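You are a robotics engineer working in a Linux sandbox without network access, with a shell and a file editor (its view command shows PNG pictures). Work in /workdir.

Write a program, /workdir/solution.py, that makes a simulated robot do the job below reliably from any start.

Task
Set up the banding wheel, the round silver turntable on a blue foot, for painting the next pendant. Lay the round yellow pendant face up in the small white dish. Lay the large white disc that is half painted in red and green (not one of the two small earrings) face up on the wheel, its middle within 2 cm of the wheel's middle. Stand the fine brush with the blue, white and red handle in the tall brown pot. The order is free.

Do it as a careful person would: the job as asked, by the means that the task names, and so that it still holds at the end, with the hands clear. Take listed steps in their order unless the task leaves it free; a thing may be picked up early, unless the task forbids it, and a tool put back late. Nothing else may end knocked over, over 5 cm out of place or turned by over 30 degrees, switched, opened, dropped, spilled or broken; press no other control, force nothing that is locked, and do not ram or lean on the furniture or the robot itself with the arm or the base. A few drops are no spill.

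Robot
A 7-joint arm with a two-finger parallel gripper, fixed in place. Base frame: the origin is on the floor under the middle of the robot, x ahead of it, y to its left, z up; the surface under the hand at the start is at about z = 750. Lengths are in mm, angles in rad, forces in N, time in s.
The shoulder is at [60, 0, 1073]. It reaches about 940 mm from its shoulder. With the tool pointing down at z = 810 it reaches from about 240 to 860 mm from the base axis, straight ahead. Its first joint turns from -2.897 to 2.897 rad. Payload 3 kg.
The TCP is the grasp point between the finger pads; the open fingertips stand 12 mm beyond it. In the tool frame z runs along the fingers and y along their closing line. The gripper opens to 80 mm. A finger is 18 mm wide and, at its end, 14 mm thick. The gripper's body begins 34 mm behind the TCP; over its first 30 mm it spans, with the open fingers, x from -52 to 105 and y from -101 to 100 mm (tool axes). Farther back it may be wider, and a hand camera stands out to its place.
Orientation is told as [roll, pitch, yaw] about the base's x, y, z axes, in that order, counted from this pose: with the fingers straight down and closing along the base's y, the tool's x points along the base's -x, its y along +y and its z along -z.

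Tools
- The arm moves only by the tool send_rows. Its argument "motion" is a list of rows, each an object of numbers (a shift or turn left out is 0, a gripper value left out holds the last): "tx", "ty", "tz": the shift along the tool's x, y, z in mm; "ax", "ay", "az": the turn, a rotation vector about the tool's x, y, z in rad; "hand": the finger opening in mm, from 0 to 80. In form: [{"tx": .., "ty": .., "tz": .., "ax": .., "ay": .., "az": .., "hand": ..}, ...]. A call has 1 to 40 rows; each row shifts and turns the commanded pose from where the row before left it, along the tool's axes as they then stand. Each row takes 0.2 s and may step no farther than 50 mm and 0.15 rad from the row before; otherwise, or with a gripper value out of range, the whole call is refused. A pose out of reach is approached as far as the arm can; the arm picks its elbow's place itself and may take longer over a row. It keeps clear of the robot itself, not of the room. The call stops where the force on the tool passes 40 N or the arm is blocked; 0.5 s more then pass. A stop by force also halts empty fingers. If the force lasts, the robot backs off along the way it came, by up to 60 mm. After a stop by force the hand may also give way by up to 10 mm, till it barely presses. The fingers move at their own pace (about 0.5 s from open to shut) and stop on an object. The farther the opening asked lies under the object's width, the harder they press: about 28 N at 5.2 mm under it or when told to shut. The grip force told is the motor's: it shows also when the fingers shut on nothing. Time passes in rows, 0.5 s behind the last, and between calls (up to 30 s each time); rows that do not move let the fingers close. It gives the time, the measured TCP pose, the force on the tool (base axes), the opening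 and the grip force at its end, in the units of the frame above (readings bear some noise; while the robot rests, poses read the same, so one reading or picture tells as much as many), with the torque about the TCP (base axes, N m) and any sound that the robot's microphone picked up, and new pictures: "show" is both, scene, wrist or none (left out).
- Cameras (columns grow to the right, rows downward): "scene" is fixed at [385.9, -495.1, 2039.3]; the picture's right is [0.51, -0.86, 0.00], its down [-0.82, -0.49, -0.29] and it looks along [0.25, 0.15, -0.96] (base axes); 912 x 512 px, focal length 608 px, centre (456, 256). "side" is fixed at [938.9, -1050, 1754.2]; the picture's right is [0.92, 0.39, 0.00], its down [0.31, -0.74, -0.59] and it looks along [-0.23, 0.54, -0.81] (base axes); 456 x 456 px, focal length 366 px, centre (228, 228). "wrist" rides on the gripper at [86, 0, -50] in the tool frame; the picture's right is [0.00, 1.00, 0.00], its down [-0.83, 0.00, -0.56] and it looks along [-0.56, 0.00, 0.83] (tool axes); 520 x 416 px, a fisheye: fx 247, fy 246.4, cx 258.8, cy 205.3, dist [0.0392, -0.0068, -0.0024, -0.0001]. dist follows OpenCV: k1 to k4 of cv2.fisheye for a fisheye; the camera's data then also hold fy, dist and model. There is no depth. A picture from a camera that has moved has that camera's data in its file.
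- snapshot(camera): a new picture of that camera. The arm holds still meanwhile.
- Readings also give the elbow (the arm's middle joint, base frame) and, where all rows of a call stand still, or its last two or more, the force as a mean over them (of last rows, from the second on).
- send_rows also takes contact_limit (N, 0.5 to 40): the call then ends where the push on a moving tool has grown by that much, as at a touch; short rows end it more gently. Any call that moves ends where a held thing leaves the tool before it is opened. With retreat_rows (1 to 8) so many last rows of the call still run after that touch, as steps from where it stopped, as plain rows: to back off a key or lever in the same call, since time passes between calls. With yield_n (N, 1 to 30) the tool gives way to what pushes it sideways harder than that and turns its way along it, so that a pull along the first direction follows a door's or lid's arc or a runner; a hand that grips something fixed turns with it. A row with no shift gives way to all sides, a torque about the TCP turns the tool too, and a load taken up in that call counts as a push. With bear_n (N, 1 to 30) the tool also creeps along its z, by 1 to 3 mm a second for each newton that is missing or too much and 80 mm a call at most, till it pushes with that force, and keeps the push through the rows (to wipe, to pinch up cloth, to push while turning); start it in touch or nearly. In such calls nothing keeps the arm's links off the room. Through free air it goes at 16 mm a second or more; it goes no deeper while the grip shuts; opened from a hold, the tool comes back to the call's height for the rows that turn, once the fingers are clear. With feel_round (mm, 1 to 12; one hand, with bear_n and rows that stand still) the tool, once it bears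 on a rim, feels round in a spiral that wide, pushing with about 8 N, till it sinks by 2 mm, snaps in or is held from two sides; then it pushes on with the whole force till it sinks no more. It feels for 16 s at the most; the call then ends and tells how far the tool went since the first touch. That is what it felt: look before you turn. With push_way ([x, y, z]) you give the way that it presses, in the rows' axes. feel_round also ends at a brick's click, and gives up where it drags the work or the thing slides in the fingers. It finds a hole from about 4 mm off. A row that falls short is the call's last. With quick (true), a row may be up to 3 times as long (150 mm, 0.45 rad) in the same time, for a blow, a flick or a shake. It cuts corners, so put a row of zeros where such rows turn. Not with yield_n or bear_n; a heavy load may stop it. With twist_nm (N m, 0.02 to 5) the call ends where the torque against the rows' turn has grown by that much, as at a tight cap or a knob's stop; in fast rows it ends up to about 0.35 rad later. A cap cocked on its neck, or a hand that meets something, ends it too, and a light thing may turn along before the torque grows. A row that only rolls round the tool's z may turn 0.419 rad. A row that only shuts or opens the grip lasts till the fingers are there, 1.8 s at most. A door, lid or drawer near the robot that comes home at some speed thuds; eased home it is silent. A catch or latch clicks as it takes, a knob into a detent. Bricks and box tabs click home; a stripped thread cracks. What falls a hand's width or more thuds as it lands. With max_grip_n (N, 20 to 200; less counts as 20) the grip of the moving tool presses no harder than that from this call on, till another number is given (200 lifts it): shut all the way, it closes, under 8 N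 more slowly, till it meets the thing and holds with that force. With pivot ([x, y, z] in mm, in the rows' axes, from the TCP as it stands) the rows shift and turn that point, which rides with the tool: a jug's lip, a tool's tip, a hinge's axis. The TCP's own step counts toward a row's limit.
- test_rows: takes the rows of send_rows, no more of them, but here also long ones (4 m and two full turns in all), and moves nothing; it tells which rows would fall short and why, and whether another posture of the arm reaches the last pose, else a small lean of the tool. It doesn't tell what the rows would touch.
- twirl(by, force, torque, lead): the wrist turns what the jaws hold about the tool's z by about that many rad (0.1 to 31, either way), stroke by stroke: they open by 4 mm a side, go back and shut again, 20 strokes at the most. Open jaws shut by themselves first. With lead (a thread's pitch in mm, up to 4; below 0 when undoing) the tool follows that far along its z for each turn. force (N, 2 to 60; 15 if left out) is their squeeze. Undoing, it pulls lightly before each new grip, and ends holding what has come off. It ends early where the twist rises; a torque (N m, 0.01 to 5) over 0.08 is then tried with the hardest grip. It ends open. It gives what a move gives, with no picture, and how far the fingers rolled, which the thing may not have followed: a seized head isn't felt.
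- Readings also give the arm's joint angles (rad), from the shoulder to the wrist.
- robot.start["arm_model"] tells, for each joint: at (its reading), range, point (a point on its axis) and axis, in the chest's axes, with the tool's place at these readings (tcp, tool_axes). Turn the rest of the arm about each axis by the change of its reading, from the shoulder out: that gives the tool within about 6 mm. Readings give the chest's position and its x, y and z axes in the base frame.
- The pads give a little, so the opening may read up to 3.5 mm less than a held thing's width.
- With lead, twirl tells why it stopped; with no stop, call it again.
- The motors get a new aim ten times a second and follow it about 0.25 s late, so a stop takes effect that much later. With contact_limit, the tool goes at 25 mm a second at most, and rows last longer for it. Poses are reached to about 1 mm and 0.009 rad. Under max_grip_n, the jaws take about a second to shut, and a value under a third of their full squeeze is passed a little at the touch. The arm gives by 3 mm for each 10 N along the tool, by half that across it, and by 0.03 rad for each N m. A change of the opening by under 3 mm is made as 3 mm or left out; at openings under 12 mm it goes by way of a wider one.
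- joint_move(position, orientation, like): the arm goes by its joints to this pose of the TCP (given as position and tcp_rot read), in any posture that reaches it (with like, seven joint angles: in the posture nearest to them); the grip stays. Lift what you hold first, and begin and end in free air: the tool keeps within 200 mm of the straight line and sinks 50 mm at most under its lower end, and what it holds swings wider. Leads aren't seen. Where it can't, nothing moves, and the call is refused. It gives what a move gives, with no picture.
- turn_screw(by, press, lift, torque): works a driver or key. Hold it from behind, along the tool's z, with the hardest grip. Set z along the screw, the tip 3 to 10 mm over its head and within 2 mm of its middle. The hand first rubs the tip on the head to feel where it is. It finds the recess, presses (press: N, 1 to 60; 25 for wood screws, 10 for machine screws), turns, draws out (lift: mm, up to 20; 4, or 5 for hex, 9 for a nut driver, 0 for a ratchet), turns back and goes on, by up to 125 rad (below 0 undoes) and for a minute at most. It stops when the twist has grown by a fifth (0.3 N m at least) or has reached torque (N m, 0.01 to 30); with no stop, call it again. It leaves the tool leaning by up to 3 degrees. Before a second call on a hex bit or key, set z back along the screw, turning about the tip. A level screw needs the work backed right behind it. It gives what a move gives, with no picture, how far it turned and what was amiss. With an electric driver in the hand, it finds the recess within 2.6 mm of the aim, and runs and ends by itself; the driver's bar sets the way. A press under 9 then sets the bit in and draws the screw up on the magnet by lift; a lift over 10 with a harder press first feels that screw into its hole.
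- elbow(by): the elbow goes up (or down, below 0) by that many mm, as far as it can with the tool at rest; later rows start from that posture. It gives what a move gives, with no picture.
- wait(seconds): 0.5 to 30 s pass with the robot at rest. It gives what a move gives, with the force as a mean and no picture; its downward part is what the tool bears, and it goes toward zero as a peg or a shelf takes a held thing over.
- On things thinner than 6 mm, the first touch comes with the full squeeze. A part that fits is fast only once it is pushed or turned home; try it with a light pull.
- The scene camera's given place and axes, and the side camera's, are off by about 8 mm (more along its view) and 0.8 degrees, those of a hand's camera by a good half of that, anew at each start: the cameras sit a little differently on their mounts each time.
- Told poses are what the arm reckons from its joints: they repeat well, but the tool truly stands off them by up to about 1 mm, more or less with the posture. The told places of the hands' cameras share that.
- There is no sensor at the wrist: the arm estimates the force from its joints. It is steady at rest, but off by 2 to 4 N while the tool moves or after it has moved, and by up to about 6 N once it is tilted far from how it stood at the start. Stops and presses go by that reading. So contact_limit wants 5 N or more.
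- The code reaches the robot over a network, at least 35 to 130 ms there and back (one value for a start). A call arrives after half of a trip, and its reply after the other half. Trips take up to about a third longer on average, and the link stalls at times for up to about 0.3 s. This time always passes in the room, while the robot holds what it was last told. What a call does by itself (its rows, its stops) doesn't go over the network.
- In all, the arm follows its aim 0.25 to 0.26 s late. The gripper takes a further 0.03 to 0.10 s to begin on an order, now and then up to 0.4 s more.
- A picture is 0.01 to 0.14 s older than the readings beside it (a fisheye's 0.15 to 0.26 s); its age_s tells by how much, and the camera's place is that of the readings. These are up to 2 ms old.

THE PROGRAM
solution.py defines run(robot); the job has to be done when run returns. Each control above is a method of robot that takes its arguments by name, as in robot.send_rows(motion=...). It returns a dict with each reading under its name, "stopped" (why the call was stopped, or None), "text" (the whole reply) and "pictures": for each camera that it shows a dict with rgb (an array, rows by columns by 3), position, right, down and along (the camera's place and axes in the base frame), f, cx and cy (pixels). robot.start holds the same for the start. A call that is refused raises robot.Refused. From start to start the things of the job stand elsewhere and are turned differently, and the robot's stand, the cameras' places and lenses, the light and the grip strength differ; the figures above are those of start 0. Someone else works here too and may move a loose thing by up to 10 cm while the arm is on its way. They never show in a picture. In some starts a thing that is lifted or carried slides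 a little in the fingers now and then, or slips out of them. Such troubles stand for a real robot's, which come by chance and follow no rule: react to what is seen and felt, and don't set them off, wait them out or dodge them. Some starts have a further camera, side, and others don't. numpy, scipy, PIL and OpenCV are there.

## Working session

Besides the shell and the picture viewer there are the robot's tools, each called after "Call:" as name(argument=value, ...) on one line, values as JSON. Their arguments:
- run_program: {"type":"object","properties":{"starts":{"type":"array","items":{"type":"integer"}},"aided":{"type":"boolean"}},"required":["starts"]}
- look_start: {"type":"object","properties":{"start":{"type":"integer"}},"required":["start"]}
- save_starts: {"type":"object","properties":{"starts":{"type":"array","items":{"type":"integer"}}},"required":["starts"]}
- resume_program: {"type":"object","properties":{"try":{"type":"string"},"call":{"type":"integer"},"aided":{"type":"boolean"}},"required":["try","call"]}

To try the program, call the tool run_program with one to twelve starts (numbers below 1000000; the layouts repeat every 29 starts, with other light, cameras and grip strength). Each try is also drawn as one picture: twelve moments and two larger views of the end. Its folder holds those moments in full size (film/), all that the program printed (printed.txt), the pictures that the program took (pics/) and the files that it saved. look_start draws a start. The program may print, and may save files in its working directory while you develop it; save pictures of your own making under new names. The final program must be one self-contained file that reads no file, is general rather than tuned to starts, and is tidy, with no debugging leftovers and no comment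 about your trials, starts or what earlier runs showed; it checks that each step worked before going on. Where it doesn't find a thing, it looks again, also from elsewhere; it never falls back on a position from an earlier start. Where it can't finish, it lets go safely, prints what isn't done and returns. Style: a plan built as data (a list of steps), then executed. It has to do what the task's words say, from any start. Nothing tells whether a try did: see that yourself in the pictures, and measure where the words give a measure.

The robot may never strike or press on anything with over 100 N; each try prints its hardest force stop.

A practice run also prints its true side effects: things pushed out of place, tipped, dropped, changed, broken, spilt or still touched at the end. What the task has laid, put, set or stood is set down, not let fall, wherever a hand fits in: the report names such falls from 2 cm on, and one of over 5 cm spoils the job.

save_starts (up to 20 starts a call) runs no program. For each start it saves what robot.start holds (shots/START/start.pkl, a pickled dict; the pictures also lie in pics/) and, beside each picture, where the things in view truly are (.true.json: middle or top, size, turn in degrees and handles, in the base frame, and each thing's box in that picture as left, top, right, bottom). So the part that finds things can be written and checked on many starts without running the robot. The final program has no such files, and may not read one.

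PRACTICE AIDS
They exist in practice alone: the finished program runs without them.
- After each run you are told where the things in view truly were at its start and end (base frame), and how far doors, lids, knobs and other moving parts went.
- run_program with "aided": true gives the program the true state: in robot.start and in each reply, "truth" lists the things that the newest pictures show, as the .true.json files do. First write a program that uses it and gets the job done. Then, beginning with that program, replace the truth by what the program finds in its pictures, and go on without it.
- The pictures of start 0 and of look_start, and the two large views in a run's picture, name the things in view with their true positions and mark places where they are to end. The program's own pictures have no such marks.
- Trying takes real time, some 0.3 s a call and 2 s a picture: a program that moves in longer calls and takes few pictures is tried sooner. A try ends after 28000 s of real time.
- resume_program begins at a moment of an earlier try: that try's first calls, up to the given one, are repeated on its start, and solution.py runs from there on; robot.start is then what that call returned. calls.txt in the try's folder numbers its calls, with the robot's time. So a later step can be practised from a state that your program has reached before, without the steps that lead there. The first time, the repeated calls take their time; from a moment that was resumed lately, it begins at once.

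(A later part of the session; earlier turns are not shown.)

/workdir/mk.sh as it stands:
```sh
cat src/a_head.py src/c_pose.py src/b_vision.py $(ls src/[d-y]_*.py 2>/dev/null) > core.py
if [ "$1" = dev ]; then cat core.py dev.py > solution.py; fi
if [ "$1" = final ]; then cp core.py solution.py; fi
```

Call:
run_program(starts=[19], aided=true)

```text
start 19: the program ran to its end; ended at 90 s after 41 calls; force stops 0; side effects: none; picture: runs/057_start19/film.png
truly, at the start (base frame, mm): yellow pendant middle [382.0, 561.0, 805.0], turned -89.0 degrees; mixing dish middle [490.0, 511.0, 763.0], turned -136.0 degrees; half-painted pendant middle [643.0, 394.0, 751.0], turned -30.0 degrees; banding wheel top top [367.0, 594.0, 804.0], turned -45.0 degrees; fine paint brush middle [853.0, 118.0, 753.0], turned 162.0 degrees; brush pot middle [671.0, 157.0, 797.0], turned 38.0 degrees; bangle stand middle [1317.0, 200.0, 865.0], turned -45.0 degrees
truly, at the end (base frame, mm): yellow pendant middle [490.0, 512.0, 755.0], turned -96.0 degrees; mixing dish middle [490.0, 511.0, 763.0], turned -136.0 degrees; half-painted pendant middle [643.0, 394.0, 751.0], turned -30.0 degrees; banding wheel top top [367.0, 594.0, 804.0], turned -45.0 degrees; fine paint brush middle [853.0, 118.0, 753.0], turned 162.0 degrees; brush pot middle [671.0, 157.0, 797.0], turned 38.0 degrees; bangle stand middle [1317.0, 200.0, 865.0], turned -45.0 degrees
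truly, parts that move: banding wheel turns from 0 (shut) to 360 (open) degrees: -0 at the start, -0.3 to 0.1 on the way, -0.3 at the end
Again (lay the yellow pendant in the dish): the yellow pendant does not show where it was
test release yellow pendant -17
Again (lay the yellow pendant in the dish): the yellow pendant left the fingers
```

```bash
cd /workdir; for r in 057_start19 054_start140; do echo $r; grep -B14 -A6 "does not show" runs/$r/log.txt | cut -c1-160; done; grep -A14 "test release" runs/057_start19/log.txt | cut -c1-160
```

```text
057_start19
 spot white dish (array([488.7, 510.5, 776. ]), 0.98, '', '')
  t 24.6 13  [659.  146.1 944.4] [0. 0.] w 80.1 0.1 F [0.1, -1.0, 0.8]   q3 0.195
LOOK 4
 spot brown pot (array([669.6, 156.6, 845. ]), 0.84, '', '')
  t 29.3 15  [345.4 539.6 893.9] [-0.  0.] w 80.1 0.1 F [2.3, -2.1, -0.3]   q3 0.529
LOOK 5
 spot yellow pendant (array([381.9, 561.1, 807. ]), 0.99, '', '')
 spot yellow pendant (array([381.9, 561.1, 807. ]), 0.99, '', '')
CHOOSE the yellow pendant cost 0.8 rank 0 [382. 561. 816.] [-34.   0.] stretch 561 
  t 33.2 8  [381.9 561.2 877.7] [-34.   0.] w 80.1 0.1 F [0.4, -1.4, 1.5]   q3 0.379
  t 34.0 1  [381.9 561.1 877.7] [-34.   0.] w 74.1 0.1 F [0.3, -1.5, 1.5]   q3 0.379
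  t 35.8 6 guard [382.3 561.2 851.1] [-34.  -0.] w 74.1 0.1 F [1.0, -0.2, 1.4]   q3 0.361
LOOK 6
 spot yellow pendant (array([361.6, 582.9, 807. ]), 0.99, '', '')
PRINT Again (lay the yellow pendant in the dish): the yellow pendant does not show where it was
  t 39.5 10  [382.  561.  876.8] [-34.  -0.] w 74.1 0.0 F [1.5, -0.6, -0.4]   q3 0.377
  t 40.5 1  [382.  561.  876.8] [-34.  -0.] w 80.1 0.1 F [1.6, -0.6, -0.5]   q3 0.377
  t 42.7 8  [359.6 579.3 907.5] [ 0. -0.] w 80.1 0.1 F [1.7, -0.2, -0.5]   q3 0.51
LOOK 7
 spot yellow pendant (array([361. , 582.5, 807. ]), 0.99, '', '')
 spot yellow pendant (array([361. , 582.5, 807. ]), 0.99, '', '')
054_start140
 spot white dish (array([681.2, 489.6, 776. ]), 1.0, '', '')
  t 23.2 6  [721.2 354.5 946.1] [-0.  0.] w 79.9 0.0 F [1.7, -0.1, 0.5]   q3 0.155
LOOK 4
 spot brown pot (array([748.1, 375.9, 845. ]), 0.85, '', '')
  t 28.0 14  [380.9 664.7 893.2] [0. 0.] w 79.9 0.0 F [2.7, 0.1, 2.0]   q3 0.337
LOOK 5
 spot yellow pendant (array([407.6, 662.4, 807. ]), 0.99, '', '')
 spot yellow pendant (array([407.6, 662.4, 807. ]), 0.99, '', '')
CHOOSE the yellow pendant cost 0.6 rank 0 [408. 662. 816.] [112.   0.] stretch 662 
  t 33.9 18  [407.6 662.  877.9] [112.  -0.] w 79.9 0.0 F [2.2, -0.2, 0.7]   q3 0.625
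  t 34.9 1  [407.6 662.1 877.9] [112.  -0.] w 73.9 0.1 F [2.4, -0.2, 0.6]   q3 0.625
  t 36.7 6 guard [407.9 662.4 850.8] [112.  -0.] w 73.9 0.1 F [0.8, -1.1, 1.7]   q3 0.607
LOOK 6
 spot yellow pendant (array([386. , 639.5, 807. ]), 0.93, '', '')
PRINT Again (lay the yellow pendant in the dish): the yellow pendant does not show where it was
  t 40.4 10  [407.5 662.6 877.3] [112.  -0.] w 73.9 0.0 F [1.7, -0.6, 1.0]   q3 0.623
  t 41.5 1  [407.5 662.6 877.2] [112.  -0.] w 79.9 0.1 F [3.1, -1.9, -0.4]   q3 0.62
  t 45.7 18  [384.3 636.2 906.6] [-0. -0.] w 79.9 0.2 F [2.1, -0.2, 0.8]   q3 0.328
LOOK 7
 spot yellow pendant (array([386.5, 639.9, 807. ]), 0.99, '', '')
 spot yellow pendant (array([386.5, 639.9, 807. ]), 0.99, '', '')
PRINT test release yellow pendant -17
  t 60.8 1  [472.  490.9 806.5] [99.  0.] w 79.6 0.0 F [1.2, -0.8, 1.1]   q3 0.648
PRINT Again (lay the yellow pendant in the dish): the yellow pendant left the fingers
  t 63.3 10  [472.2 491.  877.4] [99.  0.] w 79.6 0.1 F [1.4, -0.7, -1.5]   q3 0.733
  t 67.1 16  [457.5 474.6 895.7] [0. 0.] w 79.6 0.1 F [1.1, -1.6, 0.1]   q3 0.459
LOOK 9
 spot yellow pendant (array([491.2, 513.5, 753. ]), 0.97, '', '')
 spot yellow pendant (array([491.2, 513.5, 753. ]), 0.97, '', '')
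  t 71.9 13  [478.  497.6 894. ] [-75.   0.] w 79.6 0.1 F [1.5, -0.2, 1.1]   q3 0.213
LOOK 10
 spot yellow pendant (array([491.2, 511.5, 753. ]), 0.98, '', '')
  t 78.6 24  [477.8 497.3 894.8] [80.  0.] w 79.6 0.1 F [0.5, -1.3, 0.9]   q3 0.691
LOOK 11
 spot yellow pendant (array([489. , 513.2, 753. ]), 0.97, '', '')
  t 83.5 14  [482.4 501.7 894.7] [0. 0.] w 79.6 0.1 F [1.4, 0.0, -0.6]   q3 0.466
```

```bash
cd /workdir; sh mk.sh dev; python3 -c "import solution"; cat an.py | head -40
```

```text
import sys,glob,re
for f in sorted(glob.glob(f'runs/{sys.argv[1]}*/log.txt')):
    L=open(f).read().split('\n'); out=[]
    for l in L:
        m=re.match(r'CHOOSE (.*) cost (\S+) rank (\d+)',l)
        if m and (int(m[3])>0 or float(m[2])>(30 if 'wheel' in m[1] else 14)): out.append(l[7:110])
        if re.match(r' (rim_is_there|pot_is_there|brush_stands_in) 0\.0',l) or 'BACK' in l: out.append(l.strip()[:80])
        m=re.match(r' droop (\S+)',l)
        if m and float(m[1])>0.45: out.append(l.strip())
        if 'None' in l and 'spot' in l: out.append(l.strip())
    print(f[5:-8],out)
```

Call:
run_program(starts=[151,152,153,154,155,156,157,158,159,160,161,162], aided=true)

```text
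start 151: the program ran to its end; ended at 259 s after 120 calls; force stops 1, the hardest at 40 N; side effects: none; picture: runs/058_start151/film.png
truly, at the start (base frame, mm): yellow pendant middle [610.0, 281.0, 805.0], turned 48.0 degrees; mixing dish middle [698.0, -102.0, 763.0], turned -96.0 degrees; half-painted pendant middle [528.0, -262.0, 751.0], turned -144.0 degrees; banding wheel top top [630.0, 260.0, 804.0], turned -90.0 degrees; fine paint brush middle [636.0, -420.0, 753.0], turned 117.0 degrees; brush pot middle [566.0, -148.0, 797.0], turned -44.0 degrees; bangle stand middle [1023.0, -690.0, 865.0], turned -90.0 degrees; pencil middle [530.0, 320.0, 754.0], turned -86.0 degrees; banding wheel middle [630.0, 260.0, 798.0], turned to -0.0 degrees (shut 0.0, open 360.0); banding wheel base middle [630.0, 260.0, 768.0], turned -90.0 degrees
truly, at the end (base frame, mm): yellow pendant middle [698.0, -102.0, 755.0], turned 66.0 degrees; mixing dish middle [698.0, -102.0, 763.0], turned -96.0 degrees; half-painted pendant middle [630.0, 259.0, 805.0], turned -143.0 degrees; banding wheel top top [630.0, 260.0, 804.0], turned -92.0 degrees; fine paint brush middle [578.0, -129.0, 835.0], turned 67.0 degrees; brush pot middle [566.0, -148.0, 797.0], turned -44.0 degrees; bangle stand middle [1023.0, -690.0, 865.0], turned -90.0 degrees; pencil middle [530.0, 320.0, 754.0], turned -86.0 degrees; banding wheel middle [630.0, 260.0, 798.0], turned to -1.6 degrees (shut 0.0, open 360.0); banding wheel base middle [630.0, 260.0, 768.0], turned -90.0 degrees
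truly, parts that move: banding wheel turns from 0 (shut) to 360 (open) degrees: -0 at the start, -3.1 to -0 on the way, -1.6 at the end
Again (lay the yellow pendant in the dish): the yellow pendant left the fingers
Again (lay the half-painted disc on the wheel): the half-painted disc left the fingers

start 152: the program ran to its end; ended at 274 s after 115 calls; force stops 0; side effects: none; picture: runs/058_start152/film.png
truly, at the start (base frame, mm): yellow pendant middle [300.0, 699.0, 805.0], turned 56.0 degrees; mixing dish middle [628.0, 417.0, 763.0], turned -84.0 degrees; half-painted pendant middle [551.0, 275.0, 751.0], turned -116.0 degrees; banding wheel top top [297.0, 665.0, 804.0], turned -45.0 degrees; fine paint brush middle [782.0, 188.0, 753.0], turned 162.0 degrees; brush pot middle [732.0, 326.0, 797.0], turned -67.0 degrees; bangle stand middle [1246.0, 271.0, 865.0], turned -45.0 degrees
truly, at the end (base frame, mm): yellow pendant middle [628.0, 416.0, 755.0], turned 63.0 degrees; mixing dish middle [628.0, 416.0, 763.0], turned -84.0 degrees; half-painted pendant middle [297.0, 664.0, 805.0], turned -117.0 degrees; banding wheel top top [297.0, 665.0, 804.0], turned -45.0 degrees; fine paint brush middle [722.0, 346.0, 835.0], turned 118.0 degrees; brush pot middle [732.0, 326.0, 797.0], turned -67.0 degrees; bangle stand middle [1246.0, 271.0, 865.0], turned -45.0 degrees
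truly, parts that move: banding wheel turns from 0 (shut) to 360 (open) degrees: 0 at the start, 0 to 0.5 on the way, 0.3 at the end
Again (lay the half-painted disc on the wheel): the half-painted disc does not show where it was

start 153: the program ran to its end; ended at 206 s after 95 calls; force stops 0; side effects: none; picture: runs/058_start153/film.png
truly, at the start (base frame, mm): yellow pendant middle [608.0, 197.0, 805.0], turned -75.0 degrees; mixing dish middle [668.0, 0.0, 763.0], turned -170.0 degrees; half-painted pendant middle [527.0, -446.0, 751.0], turned -135.0 degrees; banding wheel top top [630.0, 210.0, 804.0], turned -90.0 degrees; fine paint brush middle [636.0, -470.0, 753.0], turned 117.0 degrees; brush pot middle [693.0, -125.0, 797.0], turned 105.0 degrees; bangle stand middle [1048.0, -777.0, 865.0], turned -75.0 degrees; pencil middle [530.0, 270.0, 754.0], turned -86.0 degrees; banding wheel middle [630.0, 210.0, 798.0], turned to -0.0 degrees (shut 0.0, open 360.0); flat paint brush middle [555.0, -15.0, 754.0], turned -98.0 degrees; banding wheel base middle [630.0, 210.0, 768.0], turned -90.0 degrees; resin brush middle [588.0, -15.0, 753.0], turned -94.0 degrees
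truly, at the end (base frame, mm): yellow pendant middle [668.0, 0.0, 755.0], turned -105.0 degrees; mixing dish middle [668.0, 0.0, 763.0], turned -170.0 degrees; half-painted pendant middle [629.0, 211.0, 805.0], turned -132.0 degrees; banding wheel top top [630.0, 210.0, 804.0], turned -95.0 degrees; fine paint brush middle [696.0, -103.0, 835.0], turned 73.0 degrees; brush pot middle [693.0, -125.0, 797.0], turned 105.0 degrees; bangle stand middle [1048.0, -777.0, 865.0], turned -75.0 degrees; pencil middle [530.0, 270.0, 754.0], turned -86.0 degrees; banding wheel middle [630.0, 210.0, 798.0], turned to -5.3 degrees (shut 0.0, open 360.0); flat paint brush middle [555.0, -15.0, 754.0], turned -98.0 degrees; banding wheel base middle [630.0, 210.0, 768.0], turned -90.0 degrees; resin brush middle [588.0, -15.0, 753.0], turned -94.0 degrees
truly, parts that move: banding wheel turns from 0 (shut) to 360 (open) degrees: -0 at the start, -5.8 to -0 on the way, -5.3 at the end
Again (lay the yellow pendant in the dish): the yellow pendant does not show where it was

start 154: the program ran to its end; ended at 216 s after 96 calls; force stops 0; side effects: none; picture: runs/058_start154/film.png
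truly, at the start (base frame, mm): yellow pendant middle [617.0, 122.0, 805.0], turned 79.0 degrees; mixing dish middle [524.0, -228.0, 763.0], turned 59.0 degrees; half-painted pendant middle [564.0, -367.0, 751.0], turned -27.0 degrees; banding wheel top top [630.0, 160.0, 804.0], turned -90.0 degrees; fine paint brush middle [636.0, -520.0, 753.0], turned 117.0 degrees; brush pot middle [693.0, -266.0, 797.0], turned -47.0 degrees; bangle stand middle [1085.0, -847.0, 865.0], turned 91.0 degrees; pencil middle [530.0, 220.0, 754.0], turned -86.0 degrees; banding wheel middle [630.0, 160.0, 798.0], turned to -0.0 degrees (shut 0.0, open 360.0)
truly, at the end (base frame, mm): yellow pendant middle [524.0, -228.0, 755.0], turned 89.0 degrees; mixing dish middle [524.0, -228.0, 763.0], turned 59.0 degrees; half-painted pendant middle [631.0, 160.0, 805.0], turned -27.0 degrees; banding wheel top top [630.0, 160.0, 804.0], turned -87.0 degrees; fine paint brush middle [706.0, -247.0, 835.0], turned 63.0 degrees; brush pot middle [693.0, -266.0, 797.0], turned -47.0 degrees; bangle stand middle [1085.0, -847.0, 865.0], turned 91.0 degrees; pencil middle [530.0, 220.0, 754.0], turned -86.0 degrees; banding wheel middle [630.0, 160.0, 798.0], turned to 3.2 degrees (shut 0.0, open 360.0)
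truly, parts that move: banding wheel turns from 0 (shut) to 360 (open) degrees: -0 at the start, -0 to 3.3 on the way, 3.2 at the end
Again (lay the yellow pendant in the dish): the yellow pendant left the fingers

start 155: the program ran to its end; ended at 467 s after 174 calls; force stops 0; side effects: pendant was dropped, not set down; half-painted pendant was let fall 6 cm into its place; picture: runs/058_start155/film.png
truly, at the start (base frame, mm): yellow pendant middle [311.0, 668.0, 805.0], turned -126.0 degrees; mixing dish middle [583.0, 468.0, 763.0], turned 71.0 degrees; half-painted pendant middle [735.0, 80.0, 751.0], turned -153.0 degrees; banding wheel top top [332.0, 629.0, 804.0], turned -45.0 degrees; fine paint brush middle [818.0, 153.0, 753.0], turned 162.0 degrees; brush pot middle [607.0, 262.0, 797.0], turned -159.0 degrees; bangle stand middle [1341.0, 222.0, 865.0], turned -51.0 degrees; banding wheel middle [332.0, 629.0, 798.0], turned to 0.0 degrees (shut 0.0, open 360.0); flat paint brush middle [438.0, 417.0, 754.0], turned -53.0 degrees; pencil middle [219.0, 601.0, 754.0], turned -41.0 degrees; resin brush middle [462.0, 441.0, 753.0], turned -49.0 degrees; square pendant blank middle [523.0, 608.0, 752.0], turned -39.0 degrees
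truly, at the end (base frame, mm): yellow pendant middle [583.0, 468.0, 755.0], turned -121.0 degrees; mixing dish middle [583.0, 468.0, 763.0], turned 71.0 degrees; half-painted pendant middle [371.0, 561.0, 756.0], turned -157.0 degrees; banding wheel top top [332.0, 629.0, 804.0], turned -41.0 degrees; fine paint brush middle [601.0, 283.0, 835.0], turned 110.0 degrees; brush pot middle [607.0, 262.0, 797.0], turned -159.0 degrees; bangle stand middle [1341.0, 222.0, 865.0], turned -51.0 degrees; banding wheel middle [332.0, 629.0, 798.0], turned to 4.2 degrees (shut 0.0, open 360.0); flat paint brush middle [438.0, 417.0, 754.0], turned -53.0 degrees; pencil middle [219.0, 601.0, 754.0], turned -41.0 degrees; resin brush middle [462.0, 441.0, 753.0], turned -49.0 degrees; square pendant blank middle [523.0, 608.0, 752.0], turned -39.0 degrees
truly, parts that move: banding wheel turns from 0 (shut) to 360 (open) degrees: 0 at the start, 0 to 4.2 on the way, 4.2 at the end
Again (lay the yellow pendant in the dish): the yellow pendant does not show where it was
Again (lay the half-painted disc on the wheel): the half-painted disc left the fingers
Again (lay the half-painted disc on the wheel): the half-painted disc left the fingers
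Again (lay the half-painted disc on the wheel): the half-painted disc left the fingers
Again (lay the half-painted disc on the wheel): the hand cannot get at the half-painted disc
Again (lay the half-painted disc on the wheel): the hand cannot get at the half-painted disc
Again (lay the half-painted disc on the wheel): the hand cannot get at the half-painted disc
Again (lay the half-painted disc on the wheel): the hand cannot get at the half-painted disc
Again (lay the half-painted disc on the wheel): the hand cannot get at the half-painted disc
Again (lay the half-painted disc on the wheel): the hand cannot get at the half-painted disc
Again (lay the half-painted disc on the wheel): the hand cannot get at the half-painted disc
Again (lay the half-painted disc on the wheel): the hand cannot get at the half-painted disc
Again (lay the half-painted disc on the wheel): the hand cannot get at the half-painted disc
Not done: lay the half-painted disc on the wheel

start 156: the program ran to its end; ended at 255 s after 115 calls; force stops 0; side effects: none; picture: runs/058_start156/film.png
truly, at the start (base frame, mm): yellow pendant middle [614.0, 185.0, 805.0], turned -16.0 degrees; mixing dish middle [657.0, -236.0, 763.0], turned -20.0 degrees; half-painted pendant middle [511.0, -230.0, 751.0], turned -100.0 degrees; banding wheel top top [630.0, 210.0, 804.0], turned -90.0 degrees; fine paint brush middle [636.0, -470.0, 753.0], turned 117.0 degrees; brush pot middle [523.0, -346.0, 797.0], turned 81.0 degrees; bangle stand middle [1022.0, -740.0, 865.0], turned -90.0 degrees; flat paint brush middle [555.0, -15.0, 754.0], turned -98.0 degrees; resin brush middle [588.0, -15.0, 753.0], turned -94.0 degrees; banding wheel middle [630.0, 210.0, 798.0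], turned to -0.0 degrees (shut 0.0, open 360.0); orange paint jar lid middle [814.0, -147.0, 785.0], turned -124.0 degrees; square pendant blank middle [750.0, 60.0, 752.0], turned -84.0 degrees; yellow paint jar lid middle [805.0, -222.0, 785.0], turned -68.0 degrees; orange paint jar middle [814.0, -147.0, 768.0], turned -124.0 degrees; banding wheel base middle [630.0, 210.0, 768.0], turned -90.0 degrees; yellow paint jar middle [805.0, -222.0, 768.0], turned -68.0 degrees
truly, at the end (base frame, mm): yellow pendant middle [658.0, -232.0, 755.0], turned -16.0 degrees; mixing dish middle [658.0, -232.0, 763.0], turned -20.0 degrees; half-painted pendant middle [630.0, 210.0, 805.0], turned -89.0 degrees; banding wheel top top [630.0, 210.0, 804.0], turned -89.0 degrees; fine paint brush middle [536.0, -328.0, 835.0], turned 46.0 degrees; brush pot middle [523.0, -346.0, 797.0], turned 81.0 degrees; bangle stand middle [1022.0, -740.0, 865.0], turned -90.0 degrees; flat paint brush middle [555.0, -15.0, 754.0], turned -98.0 degrees; resin brush middle [588.0, -15.0, 753.0], turned -94.0 degrees; banding wheel middle [630.0, 210.0, 798.0], turned to 0.6 degrees (shut 0.0, open 360.0); orange paint jar lid middle [814.0, -147.0, 785.0], turned -124.0 degrees; square pendant blank middle [750.0, 60.0, 752.0], turned -84.0 degrees; yellow paint jar lid middle [805.0, -222.0, 785.0], turned -68.0 degrees; orange paint jar middle [814.0, -147.0, 768.0], turned -124.0 degrees; banding wheel base middle [630.0, 210.0, 768.0], turned -90.0 degrees; yellow paint jar middle [805.0, -222.0, 768.0], turned -68.0 degrees
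truly, parts that move: banding wheel turns from 0 (shut) to 360 (open) degrees: -0 at the start, -0 to 1.9 on the way, 0.6 at the end
Again (lay the yellow pendant in the dish): the yellow pendant does not show where it was

start 157: the program ran to its end; ended at 186 s after 83 calls; force stops 0; side effects: none; picture: runs/058_start157/film.png
truly, at the start (base frame, mm): yellow pendant middle [364.0, 690.0, 805.0], turned 143.0 degrees; mixing dish middle [567.0, 519.0, 763.0], turned 53.0 degrees; half-painted pendant middle [730.0, 416.0, 751.0], turned -171.0 degrees; banding wheel top top [367.0, 665.0, 804.0], turned -45.0 degrees; fine paint brush middle [853.0, 188.0, 753.0], turned 162.0 degrees; brush pot middle [596.0, 350.0, 797.0], turned 83.0 degrees; bangle stand middle [1317.0, 271.0, 865.0], turned -45.0 degrees
truly, at the end (base frame, mm): yellow pendant middle [566.0, 523.0, 755.0], turned 138.0 degrees; mixing dish middle [567.0, 523.0, 763.0], turned 53.0 degrees; half-painted pendant middle [367.0, 665.0, 805.0], turned -172.0 degrees; banding wheel top top [367.0, 665.0, 804.0], turned -52.0 degrees; fine paint brush middle [589.0, 372.0, 835.0], turned 118.0 degrees; brush pot middle [596.0, 350.0, 797.0], turned 83.0 degrees; bangle stand middle [1317.0, 271.0, 865.0], turned -45.0 degrees
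truly, parts that move: banding wheel turns from 0 (shut) to 360 (open) degrees: 0 at the start, -6.6 to 1.5 on the way, -6.6 at the end

start 158: the program ran to its end; ended at 196 s after 86 calls; force stops 0; side effects: none; picture: runs/058_start158/film.png
truly, at the start (base frame, mm): yellow pendant middle [266.0, 655.0, 805.0], turned -10.0 degrees; mixing dish middle [486.0, 530.0, 763.0], turned 143.0 degrees; half-painted pendant middle [649.0, 146.0, 751.0], turned -43.0 degrees; banding wheel top top [297.0, 665.0, 804.0], turned -45.0 degrees; fine paint brush middle [782.0, 188.0, 753.0], turned 162.0 degrees; brush pot middle [632.0, 443.0, 797.0], turned -132.0 degrees; bangle stand middle [1309.0, 257.0, 865.0], turned -61.0 degrees; flat paint brush middle [403.0, 453.0, 754.0], turned -53.0 degrees; resin brush middle [426.0, 476.0, 753.0], turned -49.0 degrees
truly, at the end (base frame, mm): yellow pendant middle [485.0, 530.0, 755.0], turned -16.0 degrees; mixing dish middle [485.0, 530.0, 763.0], turned 143.0 degrees; half-painted pendant middle [296.0, 664.0, 805.0], turned -39.0 degrees; banding wheel top top [297.0, 665.0, 804.0], turned -52.0 degrees; fine paint brush middle [617.0, 459.0, 835.0], turned 125.0 degrees; brush pot middle [632.0, 443.0, 797.0], turned -132.0 degrees; bangle stand middle [1309.0, 257.0, 865.0], turned -61.0 degrees; flat paint brush middle [403.0, 453.0, 754.0], turned -53.0 degrees; resin brush middle [426.0, 476.0, 753.0], turned -49.0 degrees
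truly, parts that move: banding wheel turns from 0 (shut) to 360 (open) degrees: -0 at the start, -7.3 to -0 on the way, -7.3 at the end

start 159: the program ran to its end; ended at 210 s after 98 calls; force stops 0; side effects: none; picture: runs/058_start159/film.png
truly, at the start (base frame, mm): yellow pendant middle [345.0, 612.0, 805.0], turned 37.0 degrees; mixing dish middle [633.0, 438.0, 763.0], turned -7.0 degrees; half-painted pendant middle [779.0, 57.0, 751.0], turned 43.0 degrees; banding wheel top top [332.0, 629.0, 804.0], turned -45.0 degrees; fine paint brush middle [818.0, 153.0, 753.0], turned 162.0 degrees; brush pot middle [576.0, 317.0, 797.0], turned -33.0 degrees; bangle stand middle [1282.0, 235.0, 865.0], turned -45.0 degrees; flat paint brush middle [438.0, 417.0, 754.0], turned -53.0 degrees
truly, at the end (base frame, mm): yellow pendant middle [632.0, 444.0, 755.0], turned 27.0 degrees; mixing dish middle [632.0, 444.0, 763.0], turned -5.0 degrees; half-painted pendant middle [335.0, 630.0, 805.0], turned 46.0 degrees; banding wheel top top [332.0, 629.0, 804.0], turned -45.0 degrees; fine paint brush middle [565.0, 336.0, 835.0], turned 115.0 degrees; brush pot middle [576.0, 317.0, 797.0], turned -33.0 degrees; bangle stand middle [1282.0, 235.0, 865.0], turned -45.0 degrees; flat paint brush middle [438.0, 417.0, 754.0], turned -53.0 degrees
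truly, parts that move: banding wheel turns from 0 (shut) to 360 (open) degrees: -0 at the start, -1.1 to 0.3 on the way, 0 at the end

start 160: the program ran to its end; ended at 684 s after 290 calls; force stops 0; side effects: none; picture: runs/058_start160/film.png
truly, at the start (base frame, mm): yellow pendant middle [416.0, 615.0, 805.0], turned 76.0 degrees; mixing dish middle [612.0, 486.0, 763.0], turned -164.0 degrees; half-painted pendant middle [619.0, 256.0, 751.0], turned -74.0 degrees; banding wheel top top [403.0, 629.0, 804.0], turned -45.0 degrees; fine paint brush middle [888.0, 153.0, 753.0], turned 162.0 degrees; brush pot middle [751.0, 233.0, 797.0], turned -36.0 degrees; bangle stand middle [1410.0, 231.0, 865.0], turned -74.0 degrees; flat paint brush middle [509.0, 417.0, 754.0], turned -53.0 degrees
truly, at the end (base frame, mm): yellow pendant middle [612.0, 486.0, 755.0], turned 82.0 degrees; mixing dish middle [612.0, 486.0, 763.0], turned -164.0 degrees; half-painted pendant middle [404.0, 630.0, 805.0], turned -73.0 degrees; banding wheel top top [403.0, 629.0, 804.0], turned -47.0 degrees; fine paint brush middle [765.0, 261.0, 835.0], turned 100.0 degrees; brush pot middle [768.0, 239.0, 797.0], turned -35.0 degrees; bangle stand middle [1410.0, 231.0, 865.0], turned -74.0 degrees; flat paint brush middle [509.0, 417.0, 754.0], turned -53.0 degrees
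truly, parts that move: banding wheel turns from 0 (shut) to 360 (open) degrees: -0 at the start, -1.7 to 0.9 on the way, -1.7 at the end
Again (lay the yellow pendant in the dish): the yellow pendant does not show where it was
Again (stand the fine brush in the pot): the hand met something beside the fine brush
Again (stand the fine brush in the pot): the hand met something beside the fine brush
Again (stand the fine brush in the pot): the hand met something beside the fine brush
Again (stand the fine brush in the pot): the fine brush does not show where it was
Again (stand the fine brush in the pot): the hand met something beside the fine brush
Again (stand the fine brush in the pot): the hand met something beside the fine brush
Again (stand the fine brush in the pot): the hand met something beside the fine brush
Again (stand the fine brush in the pot): the hand met something beside the fine brush
Again (stand the fine brush in the pot): the hand met something beside the fine brush
Again (stand the fine brush in the pot): the hand met something beside the fine brush

start 161: the program ran to its end; ended at 188 s after 87 calls; force stops 0; side effects: none; picture: runs/058_start161/film.png
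truly, at the start (base frame, mm): yellow pendant middle [684.0, 243.0, 805.0], turned 136.0 degrees; mixing dish middle [706.0, 14.0, 763.0], turned -2.0 degrees; half-painted pendant middle [573.0, -451.0, 751.0], turned -21.0 degrees; banding wheel top top [680.0, 210.0, 804.0], turned -90.0 degrees; fine paint brush middle [686.0, -470.0, 753.0], turned 117.0 degrees; brush pot middle [572.0, -260.0, 797.0], turned -56.0 degrees; bangle stand middle [1118.0, -786.0, 865.0], turned 82.0 degrees
truly, at the end (base frame, mm): yellow pendant middle [706.0, 14.0, 755.0], turned 151.0 degrees; mixing dish middle [706.0, 14.0, 763.0], turned -2.0 degrees; half-painted pendant middle [680.0, 211.0, 805.0], turned -23.0 degrees; banding wheel top top [680.0, 210.0, 804.0], turned -91.0 degrees; fine paint brush middle [526.0, -231.0, 835.0], turned 57.0 degrees; brush pot middle [515.0, -250.0, 797.0], turned -62.0 degrees; bangle stand middle [1118.0, -786.0, 865.0], turned 82.0 degrees
truly, parts that move: banding wheel turns from 0 (shut) to 360 (open) degrees: 0 at the start, -1.5 to 0.4 on the way, -1.5 at the end

start 162: the program ran to its end; ended at 197 s after 88 calls; force stops 0; side effects: none; picture: runs/058_start162/film.png
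truly, at the start (base frame, mm): yellow pendant middle [332.0, 595.0, 805.0], turned -62.0 degrees; mixing dish middle [575.0, 432.0, 763.0], turned 140.0 degrees; half-painted pendant middle [899.0, 236.0, 751.0], turned 40.0 degrees; banding wheel top top [368.0, 594.0, 804.0], turned -45.0 degrees; fine paint brush middle [853.0, 117.0, 753.0], turned 162.0 degrees; brush pot middle [619.0, 287.0, 797.0], turned -160.0 degrees; bangle stand middle [1317.0, 200.0, 865.0], turned -45.0 degrees; banding wheel middle [368.0, 594.0, 798.0], turned to -0.0 degrees (shut 0.0, open 360.0); pencil middle [255.0, 566.0, 754.0], turned -41.0 degrees; banding wheel base middle [368.0, 594.0, 768.0], turned -45.0 degrees
truly, at the end (base frame, mm): yellow pendant middle [575.0, 432.0, 755.0], turned -78.0 degrees; mixing dish middle [575.0, 432.0, 763.0], turned 140.0 degrees; half-painted pendant middle [366.0, 594.0, 805.0], turned 26.0 degrees; banding wheel top top [368.0, 594.0, 804.0], turned -44.0 degrees; fine paint brush middle [607.0, 306.0, 835.0], turned 113.0 degrees; brush pot middle [619.0, 287.0, 797.0], turned -160.0 degrees; bangle stand middle [1317.0, 200.0, 865.0], turned -45.0 degrees; banding wheel middle [368.0, 594.0, 798.0], turned to 1.1 degrees (shut 0.0, open 360.0); pencil middle [255.0, 566.0, 754.0], turned -41.0 degrees; banding wheel base middle [368.0, 594.0, 768.0], turned -45.0 degrees
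truly, parts that move: banding wheel turns from 0 (shut) to 360 (open) degrees: -0 at the start, -0 to 2.7 on the way, 1.1 at the end
```

```bash
cd /workdir; echo 151; grep -n "stopped in" runs/058_start151/log.txt | grep -v touch | cut -c1-200; grep -B12 -A6 "left the fingers" runs/058_start151/log.txt | grep -v ^LOOK | cut -c1-190; echo 155;  grep -B3 -A4 "left the fingers" runs/058_start155/log.txt | grep -v ^LOOK | cut -c1-190
```

```text
151
106:  t 159.9 13 guard [506.7 113.8 762.5] [0. 0.] w 79.8 0.1 F [-2.0, -0.5, -1.5] stopped in row 12: the force on the tool passed its limit at  q3 -0.056
 spot yellow pendant (array([610. , 282.1, 807. ]), 0.99, '', '')
CHOOSE the yellow pendant cost 0.1 rank 0 [610. 282. 816.] [17.  0.] stretch 532 
  t 29.3 5  [610.1 282.  877.1] [17.  0.] w 80.1 0.0 F [-1.6, 0.1, 0.1]   q3 -0.012
  t 30.3 1  [610.  282.1 876.9] [17.  0.] w 74.1 0.0 F [-1.6, 0.1, 0.2]   q3 -0.012
  t 32.1 6 guard [609.9 282.3 851.7] [17.  0.] w 74.1 0.1 F [-0.9, -0.5, -1.4]   q3 -0.01
 spot yellow pendant (array([610.2, 282.5, 807. ]), 0.98, '', '')
  t 36.4 13 guard [610.1 282.5 816.1] [17.  0.] w 74.1 0.0 F [-2.3, 1.3, 0.1] stopped in row 13: touch   q3 -0.007
  t 38.3 3  [609.8 282.1 816.1] [17.  0.] w 54.6 34.6 F [-1.1, 1.5, -0.9]   q3 -0.007
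CHOOSE the white dish cost 0.4 rank 0 [ 696. -102.  788.] [69.  0.] stretch 562 
  t 44.1 1  [710.5  40.1 807.3] [51. -0.] w 9.9 0.1 F [-1.2, 0.9, -0.4]   q3 0.0
  t 44.1 31  [710.5  40.1 807.3] [51. -0.] w 9.9 0.1 F [-1.2, 0.9, -0.4]   q3 0.0
PRINT Again (lay the yellow pendant in the dish): the yellow pendant left the fingers
  t 46.7 10  [710.1  39.8 877.7] [51. -0.] w 9.9 0.1 F [-0.6, -2.0, 0.0]   q3 0.003
  t 48.0 1  [710.1  39.8 877.7] [51. -0.] w 79.8 0.1 F [-0.5, -2.1, -0.1]   q3 0.003
  t 50.6 10  [689.1  38.6 895.3] [-0. -0.] w 79.8 0.1 F [-1.1, -0.1, -0.8]   q3 -0.15
 spot yellow pendant (array([709.4,  55.6, 753. ]), 0.95, '', '')
 spot yellow pendant (array([709.4,  55.5, 753. ]), 0.95, '', '')
--
 spot half-painted disc (array([ 528.9, -261.5,  753. ]), 0.98, '', '')
CHOOSE the half-painted disc cost 0.1 rank 0 [ 529. -261.  762.] [69.  0.] stretch 461 
  t 111.9 5  [ 529.  -261.9  877.1] [68. -0.] w 79.5 0.1 F [-1.9, -1.0, -1.2]   q3 -0.195
  t 115.6 16 guard [ 529.  -262.   797.3] [69.  0.] w 79.5 0.0 F [-2.1, -0.4, -2.2]   q3 -0.173
 spot half-painted disc (array([ 529.6, -260.2,  753. ]), 0.99, '', '')
  t 119.7 13 guard [ 529.4 -260.8  762.2] [68.  0.] w 79.5 0.1 F [-1.7, -0.2, 0.0] stopped in row 13: touch   q3 -0.143
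  t 121.6 3  [ 529.4 -260.8  762.3] [68.  0.] w 64.5 34.7 F [-0.9, -1.5, -1.2]   q3 -0.143
CHOOSE the banding wheel cost 0.1 rank 0 [631. 261. 816.] [17.  0.] stretch 542 
  t 129.7 1  [527.3 139.4 812.9] [25.  0.] w 9.9 0.1 F [-0.8, -1.0, 0.0]   q3 0.01
  t 129.7 40  [527.3 139.4 812.9] [25.  0.] w 9.9 0.1 F [-0.8, -1.0, 0.0]   q3 0.01
PRINT Again (lay the half-painted disc on the wheel): the half-painted disc left the fingers
  t 132.2 10  [527.2 139.1 877.5] [25.  0.] w 9.9 0.0 F [-0.9, 1.3, -1.0]   q3 0.014
  t 133.4 1  [527.1 139.1 877.5] [25.  0.] w 79.8 0.1 F [-0.8, 1.4, -1.1]   q3 0.014
  t 135.2 6  [506.9 133.8 894.9] [0. 0.] w 79.8 0.1 F [-0.8, 0.3, -1.1]   q3 -0.016
 spot half-painted disc (array([506.4, 114.1, 753. ]), 0.99, '', '')
 spot half-painted disc (array([506.4, 114.1, 753. ]), 0.99, '', '')
155
CHOOSE the banding wheel cost 0.3 rank 0 [334. 630. 816.] [-26.   0.] stretch 601 
  t 107.3 1  [341.1 467.2 806.6] [-18.  -0.] w 16.9 0.1 F [0.1, -0.3, 0.0]   q3 0.061
  t 107.3 40  [341.1 467.2 806.6] [-18.  -0.] w 16.9 0.1 F [0.1, -0.3, 0.0]   q3 0.061
PRINT Again (lay the half-painted disc on the wheel): the half-painted disc left the fingers
  t 109.8 10  [340.8 467.2 877.3] [-18.  -0.] w 16.9 0.1 F [0.2, 0.9, 0.9]   q3 0.084
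  t 111.0 1  [340.7 467.2 877.3] [-18.  -0.] w 79.6 0.1 F [0.1, 1.0, 1.0]   q3 0.084
  t 112.6 5  [330.1 448.3 895.2] [0. 0.] w 79.6 0.1 F [0.6, 0.7, -0.9]   q3 0.138
--
CHOOSE the banding wheel cost 0.1 rank 0 [332. 630. 816.] [-0.  0.] stretch 601 
  t 142.9 1  [338.3 547.7 826.3] [4. 0.] w 10.1 0.1 F [0.3, -0.5, -0.9]   q3 0.127
  t 142.9 22  [338.3 547.7 826.3] [4. 0.] w 10.1 0.1 F [0.3, -0.5, -0.9]   q3 0.127
PRINT Again (lay the half-painted disc on the wheel): the half-painted disc left the fingers
  t 145.5 10  [338.4 547.5 877. ] [4. 0.] w 10.1 0.0 F [-0.1, 0.0, -2.2]   q3 0.147
  t 146.9 1  [338.4 547.5 877. ] [4. 0.] w 79.9 0.0 F [-0.1, 0.0, -2.0]   q3 0.147
  t 148.5 5  [328.5 527.9 895.1] [ 0. -0.] w 79.9 0.1 F [0.6, -0.2, 0.3]   q3 0.145
--
CHOOSE the wheel's rim cost 24.3 rank 0 [385. 533. 824.] [59. 40.] stretch 624 
  t 184.5 1  [385.  533.  831.2] [59. 40.] w 10.1 0.0 F [1.0, 0.5, -0.9]   q3 0.08
  t 184.5 14  [385.  533.  831.2] [59. 40.] w 10.1 0.0 F [1.0, 0.5, -0.9]   q3 0.08
PRINT Again (lay the half-painted disc on the wheel): the half-painted disc left the fingers
  t 187.1 10  [384.9 533.5 880.4] [59. 40.] w 10.1 0.2 F [1.9, 0.2, -0.3]   q3 0.091
  t 188.3 1  [384.9 533.5 880.4] [59. 40.] w 79.9 0.1 F [1.8, 0.2, -0.4]   q3 0.091
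  t 191.3 12  [373.9 513.9 895.1] [-0.  0.] w 79.9 0.0 F [0.3, 0.0, -1.0]   q3 0.115
```

```bash
cd /workdir; grep -E "CHOOSE the brush|guard|PRINT|spot fine" runs/058_start160/log.txt | awk '/spot fine/{f=1} f' | cut -c1-170 | head -70
```

```text
 spot fine brush None
 spot fine brush None
 spot fine brush (array([888.9, 153. , 752.5]), 0.11, '', '')
 spot fine brush (array([888.9, 152.2, 752.5]), 0.27, '', '')
 spot fine brush (array([888.9, 152.4, 752.5]), 0.27, '', '')
 spot fine brush (array([889. , 152.6, 752.5]), 0.29, '', '')
 spot fine brush (array([888.1, 153.3, 752.5]), 0.37, '', '')
CHOOSE the brush cost 49.8 rank 0 [905. 147. 765.] [152.  29.] stretch 710 (17.68, -17, 0.5, True)
  t 163.7 16 guard [905.2 147.4 799.6] [152.  29.] w 17.0 0.1 F [-1.7, -0.1, 1.3]   q3 0.047
 spot fine brush (array([885.8, 153.3, 752.5]), 0.49, '', '')
  t 168.0 13 guard [908.9 148.1 772.7] [151.  29.] w 17.0 0.1 F [-1.1, 0.8, 0.3]   q3 0.045
PRINT Again (stand the fine brush in the pot): the hand met something beside the fine brush
 spot fine brush (array([888.9, 152.2, 752.5]), 0.27, '', '')
 spot fine brush (array([889.1, 152.1, 752.5]), 0.27, '', '')
 spot fine brush (array([889. , 153.1, 752.5]), 0.29, '', '')
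 spot fine brush (array([888.9, 153.6, 752.5]), 0.38, '', '')
CHOOSE the brush cost 58.7 rank 0 [906. 147. 765.] [152.  29.] stretch 710 (17.68, -17, 0.5, True)
  t 203.6 16 guard [905.5 146.7 800.6] [152.  29.] w 16.8 0.1 F [-1.1, 1.0, 0.7]   q3 -0.009
 spot fine brush (array([885.2, 153.4, 752.5]), 0.49, '', '')
  t 207.9 13 guard [908.  146.8 771.1] [152.  29.] w 16.8 0.1 F [-1.3, 0.5, 0.2]   q3 -0.012
PRINT Again (stand the fine brush in the pot): the hand met something beside the fine brush
 spot fine brush (array([889. , 151.9, 752.5]), 0.26, '', '')
 spot fine brush (array([889.1, 151.7, 752.5]), 0.26, '', '')
 spot fine brush (array([889.1, 152.7, 752.5]), 0.28, '', '')
 spot fine brush (array([888.2, 152.8, 752.5]), 0.37, '', '')
CHOOSE the brush cost 65.9 rank 0 [905. 147. 765.] [152.  29.] stretch 710 (17.68, -17, 0.5, True)
  t 246.9 16 guard [905.6 146.4 801.2] [152.  29.] w 17.2 0.2 F [-0.7, 1.5, 1.2]   q3 -0.014
 spot fine brush (array([886.4, 152.5, 752.5]), 0.49, '', '')
  t 251.2 13 guard [908.6 148.1 771.7] [151.  30.] w 17.2 0.1 F [0.0, 1.5, 0.6]   q3 -0.021
PRINT Again (stand the fine brush in the pot): the hand met something beside the fine brush
 spot fine brush (array([888.6, 152.5, 752.5]), 0.28, '', '')
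 spot fine brush (array([888.8, 152.3, 752.5]), 0.28, '', '')
 spot fine brush (array([888.8, 152.7, 752.5]), 0.28, '', '')
 spot fine brush (array([888.8, 153.3, 752.5]), 0.37, '', '')
CHOOSE the brush cost 71.7 rank 0 [837. 170. 762.] [149.   0.] stretch 715 (16.2, 55, 0.0, True)
  t 286.8 17 guard [836.1 170.5 797.6] [149.  -0.] w 17.2 0.0 F [-0.4, 0.3, 0.1]   q3 0.08
 spot fine brush None
PRINT Again (stand the fine brush in the pot): the fine brush does not show where it was
 spot fine brush (array([888.9, 152.5, 752.5]), 0.27, '', '')
 spot fine brush (array([888.9, 152.4, 752.5]), 0.27, '', '')
 spot fine brush (array([889.1, 152.3, 752.5]), 0.27, '', '')
 spot fine brush (array([888.9, 152.5, 752.5]), 0.28, '', '')
 spot fine brush (array([888.3, 153.3, 752.5]), 0.36, '', '')
CHOOSE the brush cost 73.7 rank 0 [905. 147. 765.] [152.  29.] stretch 710 (17.68, -17, 0.5, True)
  t 321.6 16 guard [905.6 147.4 800.9] [152.  28.] w 16.6 0.0 F [-1.1, 0.8, 0.1]   q3 -0.093
 spot fine brush (array([886. , 152.9, 752.5]), 0.49, '', '')
  t 325.9 13 guard [908.1 147.2 770.8] [152.  29.] w 16.6 0.0 F [-0.6, 0.4, 1.5]   q3 -0.093
PRINT Again (stand the fine brush in the pot): the hand met something beside the fine brush
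 spot fine brush (array([888.9, 152.1, 752.5]), 0.26, '', '')
 spot fine brush (array([888.8, 152. , 752.5]), 0.26, '', '')
 spot fine brush (array([889. , 152.3, 752.5]), 0.28, '', '')
 spot fine brush (array([888.3, 153.2, 752.5]), 0.36, '', '')
CHOOSE the brush cost 79.1 rank 0 [890. 152. 765.] [151.  29.] stretch 697 (17.04, -1, 0.5, True)
  t 362.1 16 guard [889.9 152.3 800.7] [151.  29.] w 17.2 0.2 F [-1.6, -0.3, 0.7]   q3 -0.265
 spot fine brush (array([885.9, 152.9, 752.5]), 0.48, '', '')
  t 365.4 13 guard [890.7 152.8 774.5] [151.  29.] w 17.2 0.0 F [-1.3, -0.1, 1.7] stopped in row 8: touch a  q3 -0.258
  t 366.9 8 guard [890.4 151.6 774.6] [151.  29.] w 17.2 0.0 F [-0.2, 0.4, 2.5] stopped in row 4: touch a  q3 -0.265
PRINT Again (stand the fine brush in the pot): the hand met something beside the fine brush
 spot fine brush (array([888.8, 152.1, 752.5]), 0.28, '', '')
 spot fine brush (array([888.7, 152. , 752.5]), 0.28, '', '')
 spot fine brush (array([889.4, 152.1, 752.5]), 0.28, '', '')
 spot fine brush (array([888.6, 153.2, 752.5]), 0.36, '', '')
CHOOSE the brush cost 81.5 rank 0 [890. 152. 765.] [151.  29.] stretch 697 (17.04, -1, 0.5, True)
  t 401.3 16 guard [889.8 151.9 800.7] [151.  29.] w 17.2 0.0 F [-1.9, -0.6, 0.5]   q3 -0.426
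 spot fine brush (array([885.7, 152.8, 752.5]), 0.5, '', '')
  t 404.4 13 guard [890.2 152.1 774.8] [151.  29.] w 17.2 0.0 F [-1.4, 0.0, 1.4] stopped in row 7: touch a  q3 -0.415
  t 405.7 8 guard [890.9 152.2 774.4] [150.  29.] w 17.4 0.8 F [-0.9, -0.2, 1.1] stopped in row 4: touch a  q3 -0.417
PRINT Again (stand the fine brush in the pot): the hand met something beside the fine brush
 spot fine brush (array([888.9, 151.9, 752.5]), 0.27, '', '')
 spot fine brush (array([888.7, 151.8, 752.5]), 0.27, '', '')
```

```bash
cd /workdir; sed -n 96,112p runs/058_start151/log.txt | cut -c1-250; echo; grep -E "CHOOSE|guard|PRINT" runs/058_start160/log.txt | tail -42 | cut -c1-170
```

```text
LOOK 19
 spot half-painted disc (array([506.6, 114.1, 753. ]), 0.99, '', '')
  t 146.9 24  [485.8 109.  894.6] [80.  0.] w 79.8 0.0 F [-1.2, -0.4, -1.9]   q3 -0.03
LOOK 20
 spot half-painted disc (array([506.5, 114. , 753. ]), 0.98, '', '')
CHOOSE the half-painted disc cost 0.1 rank 0 [507. 114. 762.] [-0.  0.] stretch 387 
  t 152.1 14  [506.7 114.2 877.1] [0. 0.] w 79.8 0.0 F [-0.3, 1.2, 0.1]   q3 -0.066
  t 155.9 16 guard [506.5 113.8 797.4] [0. 0.] w 79.8 0.0 F [0.3, -1.4, -0.7]   q3 -0.08
LOOK 21
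 spot half-painted disc (array([507.5, 115.1, 753. ]), 0.98, '', '')
  t 159.9 13 guard [506.7 113.8 762.5] [0. 0.] w 79.8 0.1 F [-2.0, -0.5, -1.5] stopped in row 12: the force on the tool passed its limit at  q3 -0.056
  t 161.6 3  [506.8 113.8 762.5] [0. 0.] w 64.5 35.2 F [-1.8, -0.7, -1.6]   q3 -0.056
CHOOSE the banding wheel cost 0.2 rank 0 [631. 261. 816.] [-9.  0.] stretch 542 
  t 166.9 23  [630.2 261.3 825.3] [-9. -0.] w 64.5 35.0 F [-2.2, 0.5, -0.6]   q3 -0.045
 spot banding wheel (array([630.9, 261.2, 804. ]), 0.66, '', '')
LOOK 22
 rim_is_there 1.0

PRINT Again (stand the fine brush in the pot): the hand met something beside the fine brush
CHOOSE the brush cost 79.1 rank 0 [890. 152. 765.] [151.  29.] stretch 697 (17.04, -1, 0.5, True)
CHOOSE a free place cost 4.5 rank 0 [870. 113. 765.] [209.  29.] stretch 671 
  t 362.1 16 guard [889.9 152.3 800.7] [151.  29.] w 17.2 0.2 F [-1.6, -0.3, 0.7]   q3 -0.265
  t 365.4 13 guard [890.7 152.8 774.5] [151.  29.] w 17.2 0.0 F [-1.3, -0.1, 1.7] stopped in row 8: touch a  q3 -0.258
  t 366.9 8 guard [890.4 151.6 774.6] [151.  29.] w 17.2 0.0 F [-0.2, 0.4, 2.5] stopped in row 4: touch a  q3 -0.265
PRINT Again (stand the fine brush in the pot): the hand met something beside the fine brush
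CHOOSE the brush cost 81.5 rank 0 [890. 152. 765.] [151.  29.] stretch 697 (17.04, -1, 0.5, True)
CHOOSE a free place cost 4.6 rank 0 [870.  93. 765.] [209.  29.] stretch 669 
  t 401.3 16 guard [889.8 151.9 800.7] [151.  29.] w 17.2 0.0 F [-1.9, -0.6, 0.5]   q3 -0.426
  t 404.4 13 guard [890.2 152.1 774.8] [151.  29.] w 17.2 0.0 F [-1.4, 0.0, 1.4] stopped in row 7: touch a  q3 -0.415
  t 405.7 8 guard [890.9 152.2 774.4] [150.  29.] w 17.4 0.8 F [-0.9, -0.2, 1.1] stopped in row 4: touch a  q3 -0.417
PRINT Again (stand the fine brush in the pot): the hand met something beside the fine brush
CHOOSE the brush cost 82.4 rank 0 [905. 147. 765.] [152.  29.] stretch 710 (17.68, -17, 0.5, True)
CHOOSE a free place cost 5.2 rank 0 [883. 123. 765.] [208.  29.] stretch 685 
  t 443.6 16 guard [906.2 146.9 799.8] [152.  29.] w 17.4 0.1 F [-0.1, -0.4, -0.4]   q3 -0.468
  t 448.1 13 guard [910.9 150.  775.9] [151.  30.] w 17.4 0.1 F [-1.4, -0.5, 0.3] stopped in row 13: the arm was blocked (forearm on something  q3 -0.461
  t 450.4 9 guard [908.4 149.9 774.2] [151.  29.] w 17.4 0.0 F [-1.4, -2.1, 0.5]   q3 -0.449
PRINT Again (stand the fine brush in the pot): the hand met something beside the fine brush
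CHOOSE the brush cost 91.1 rank 0 [906. 147. 765.] [151.  29.] stretch 710 (17.68, -17, 0.5, True)
CHOOSE a free place cost 5.1 rank 0 [883. 123. 765.] [208.  29.] stretch 685 
  t 489.2 16 guard [905.2 147.1 801.9] [151.  29.] w 17.2 0.1 F [-1.1, -1.2, 1.5]   q3 -0.536
  t 494.6 14 guard [910.7 149.6 775.3] [151.  29.] w 17.2 0.0 F [-1.7, -0.3, -0.5] stopped in row 14: the arm was blocked (forearm on something  q3 -0.527
  t 497.5 9 guard [911.  150.2 775.4] [151.  29.] w 17.2 0.2 F [-1.3, -0.2, 0.3] stopped in row 9: the arm was blocked (forearm on something   q3 -0.517
PRINT Again (stand the fine brush in the pot): the hand met something beside the fine brush
CHOOSE the brush cost 94.0 rank 0 [891. 152. 765.] [151.  29.] stretch 697 (17.04, -1, 0.5, True)
CHOOSE a free place cost 4.6 rank 0 [870.  93. 765.] [209.  29.] stretch 669 
  t 531.7 16 guard [890.2 151.5 800. ] [151.  29.] w 17.4 0.1 F [-0.7, 0.3, 0.4]   q3 -0.728
  t 534.9 13 guard [890.7 152.  774.8] [151.  28.] w 17.2 0.2 F [-0.7, 0.2, 1.3] stopped in row 8: touch a  q3 -0.707
  t 536.2 8 guard [891.1 151.8 774.7] [151.  29.] w 17.4 0.0 F [-1.0, 1.1, 1.6] stopped in row 3: touch a  q3 -0.702
PRINT Again (stand the fine brush in the pot): the hand met something beside the fine brush
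CHOOSE the brush cost 94.0 rank 0 [837. 170. 762.] [149.   0.] stretch 715 (16.2, 55, 0.0, True)
CHOOSE a free place cost 2.5 rank 0 [784.  60. 762.] [211.   0.] stretch 647 
  t 570.5 17 guard [836.4 169.2 797.4] [149.   0.] w 17.4 0.2 F [-1.2, -1.2, -0.8]   q3 -0.77
  t 574.9 13 guard [836.6 170.3 762. ] [149.   0.] w 17.6 0.3 F [-0.7, -0.9, 0.8] stopped in row 13: touch   q3 -0.735
  t 587.2 29 guard [784.   59.4 762. ] [211.  -0.] w 3.2 36.7 F [0.4, 0.3, 4.2]   q3 0.23
CHOOSE the brush cost 0.3 rank 0 [789.  62. 764.] [ 31. -11.] stretch 621 (0.0, 52, -0.2, False)
  t 622.8 17 guard [789.3  62.5 799.6] [ 30. -11.] w 17.2 0.1 F [-1.1, -0.5, 1.8]   q3 -0.157
  t 627.1 13 guard [789.   62.2 763.4] [ 30. -12.] w 17.2 0.1 F [-1.5, 0.1, 2.3] stopped in row 13: touch   q3 -0.154
CHOOSE the pot cost 1.9 rank 0 [767. 248. 903.] [-95.  70.] stretch 677 
CHOOSE the pot cost 1.9 rank 0 [764. 242. 903.] [-95.  70.] stretch 672 
  t 654.9 35 guard [764.1 243.  897.8] [-95.  70.] w 3.6 36.2 F [-0.9, 1.4, 2.4] stopped in row 35: touch   q3 -0.175
```

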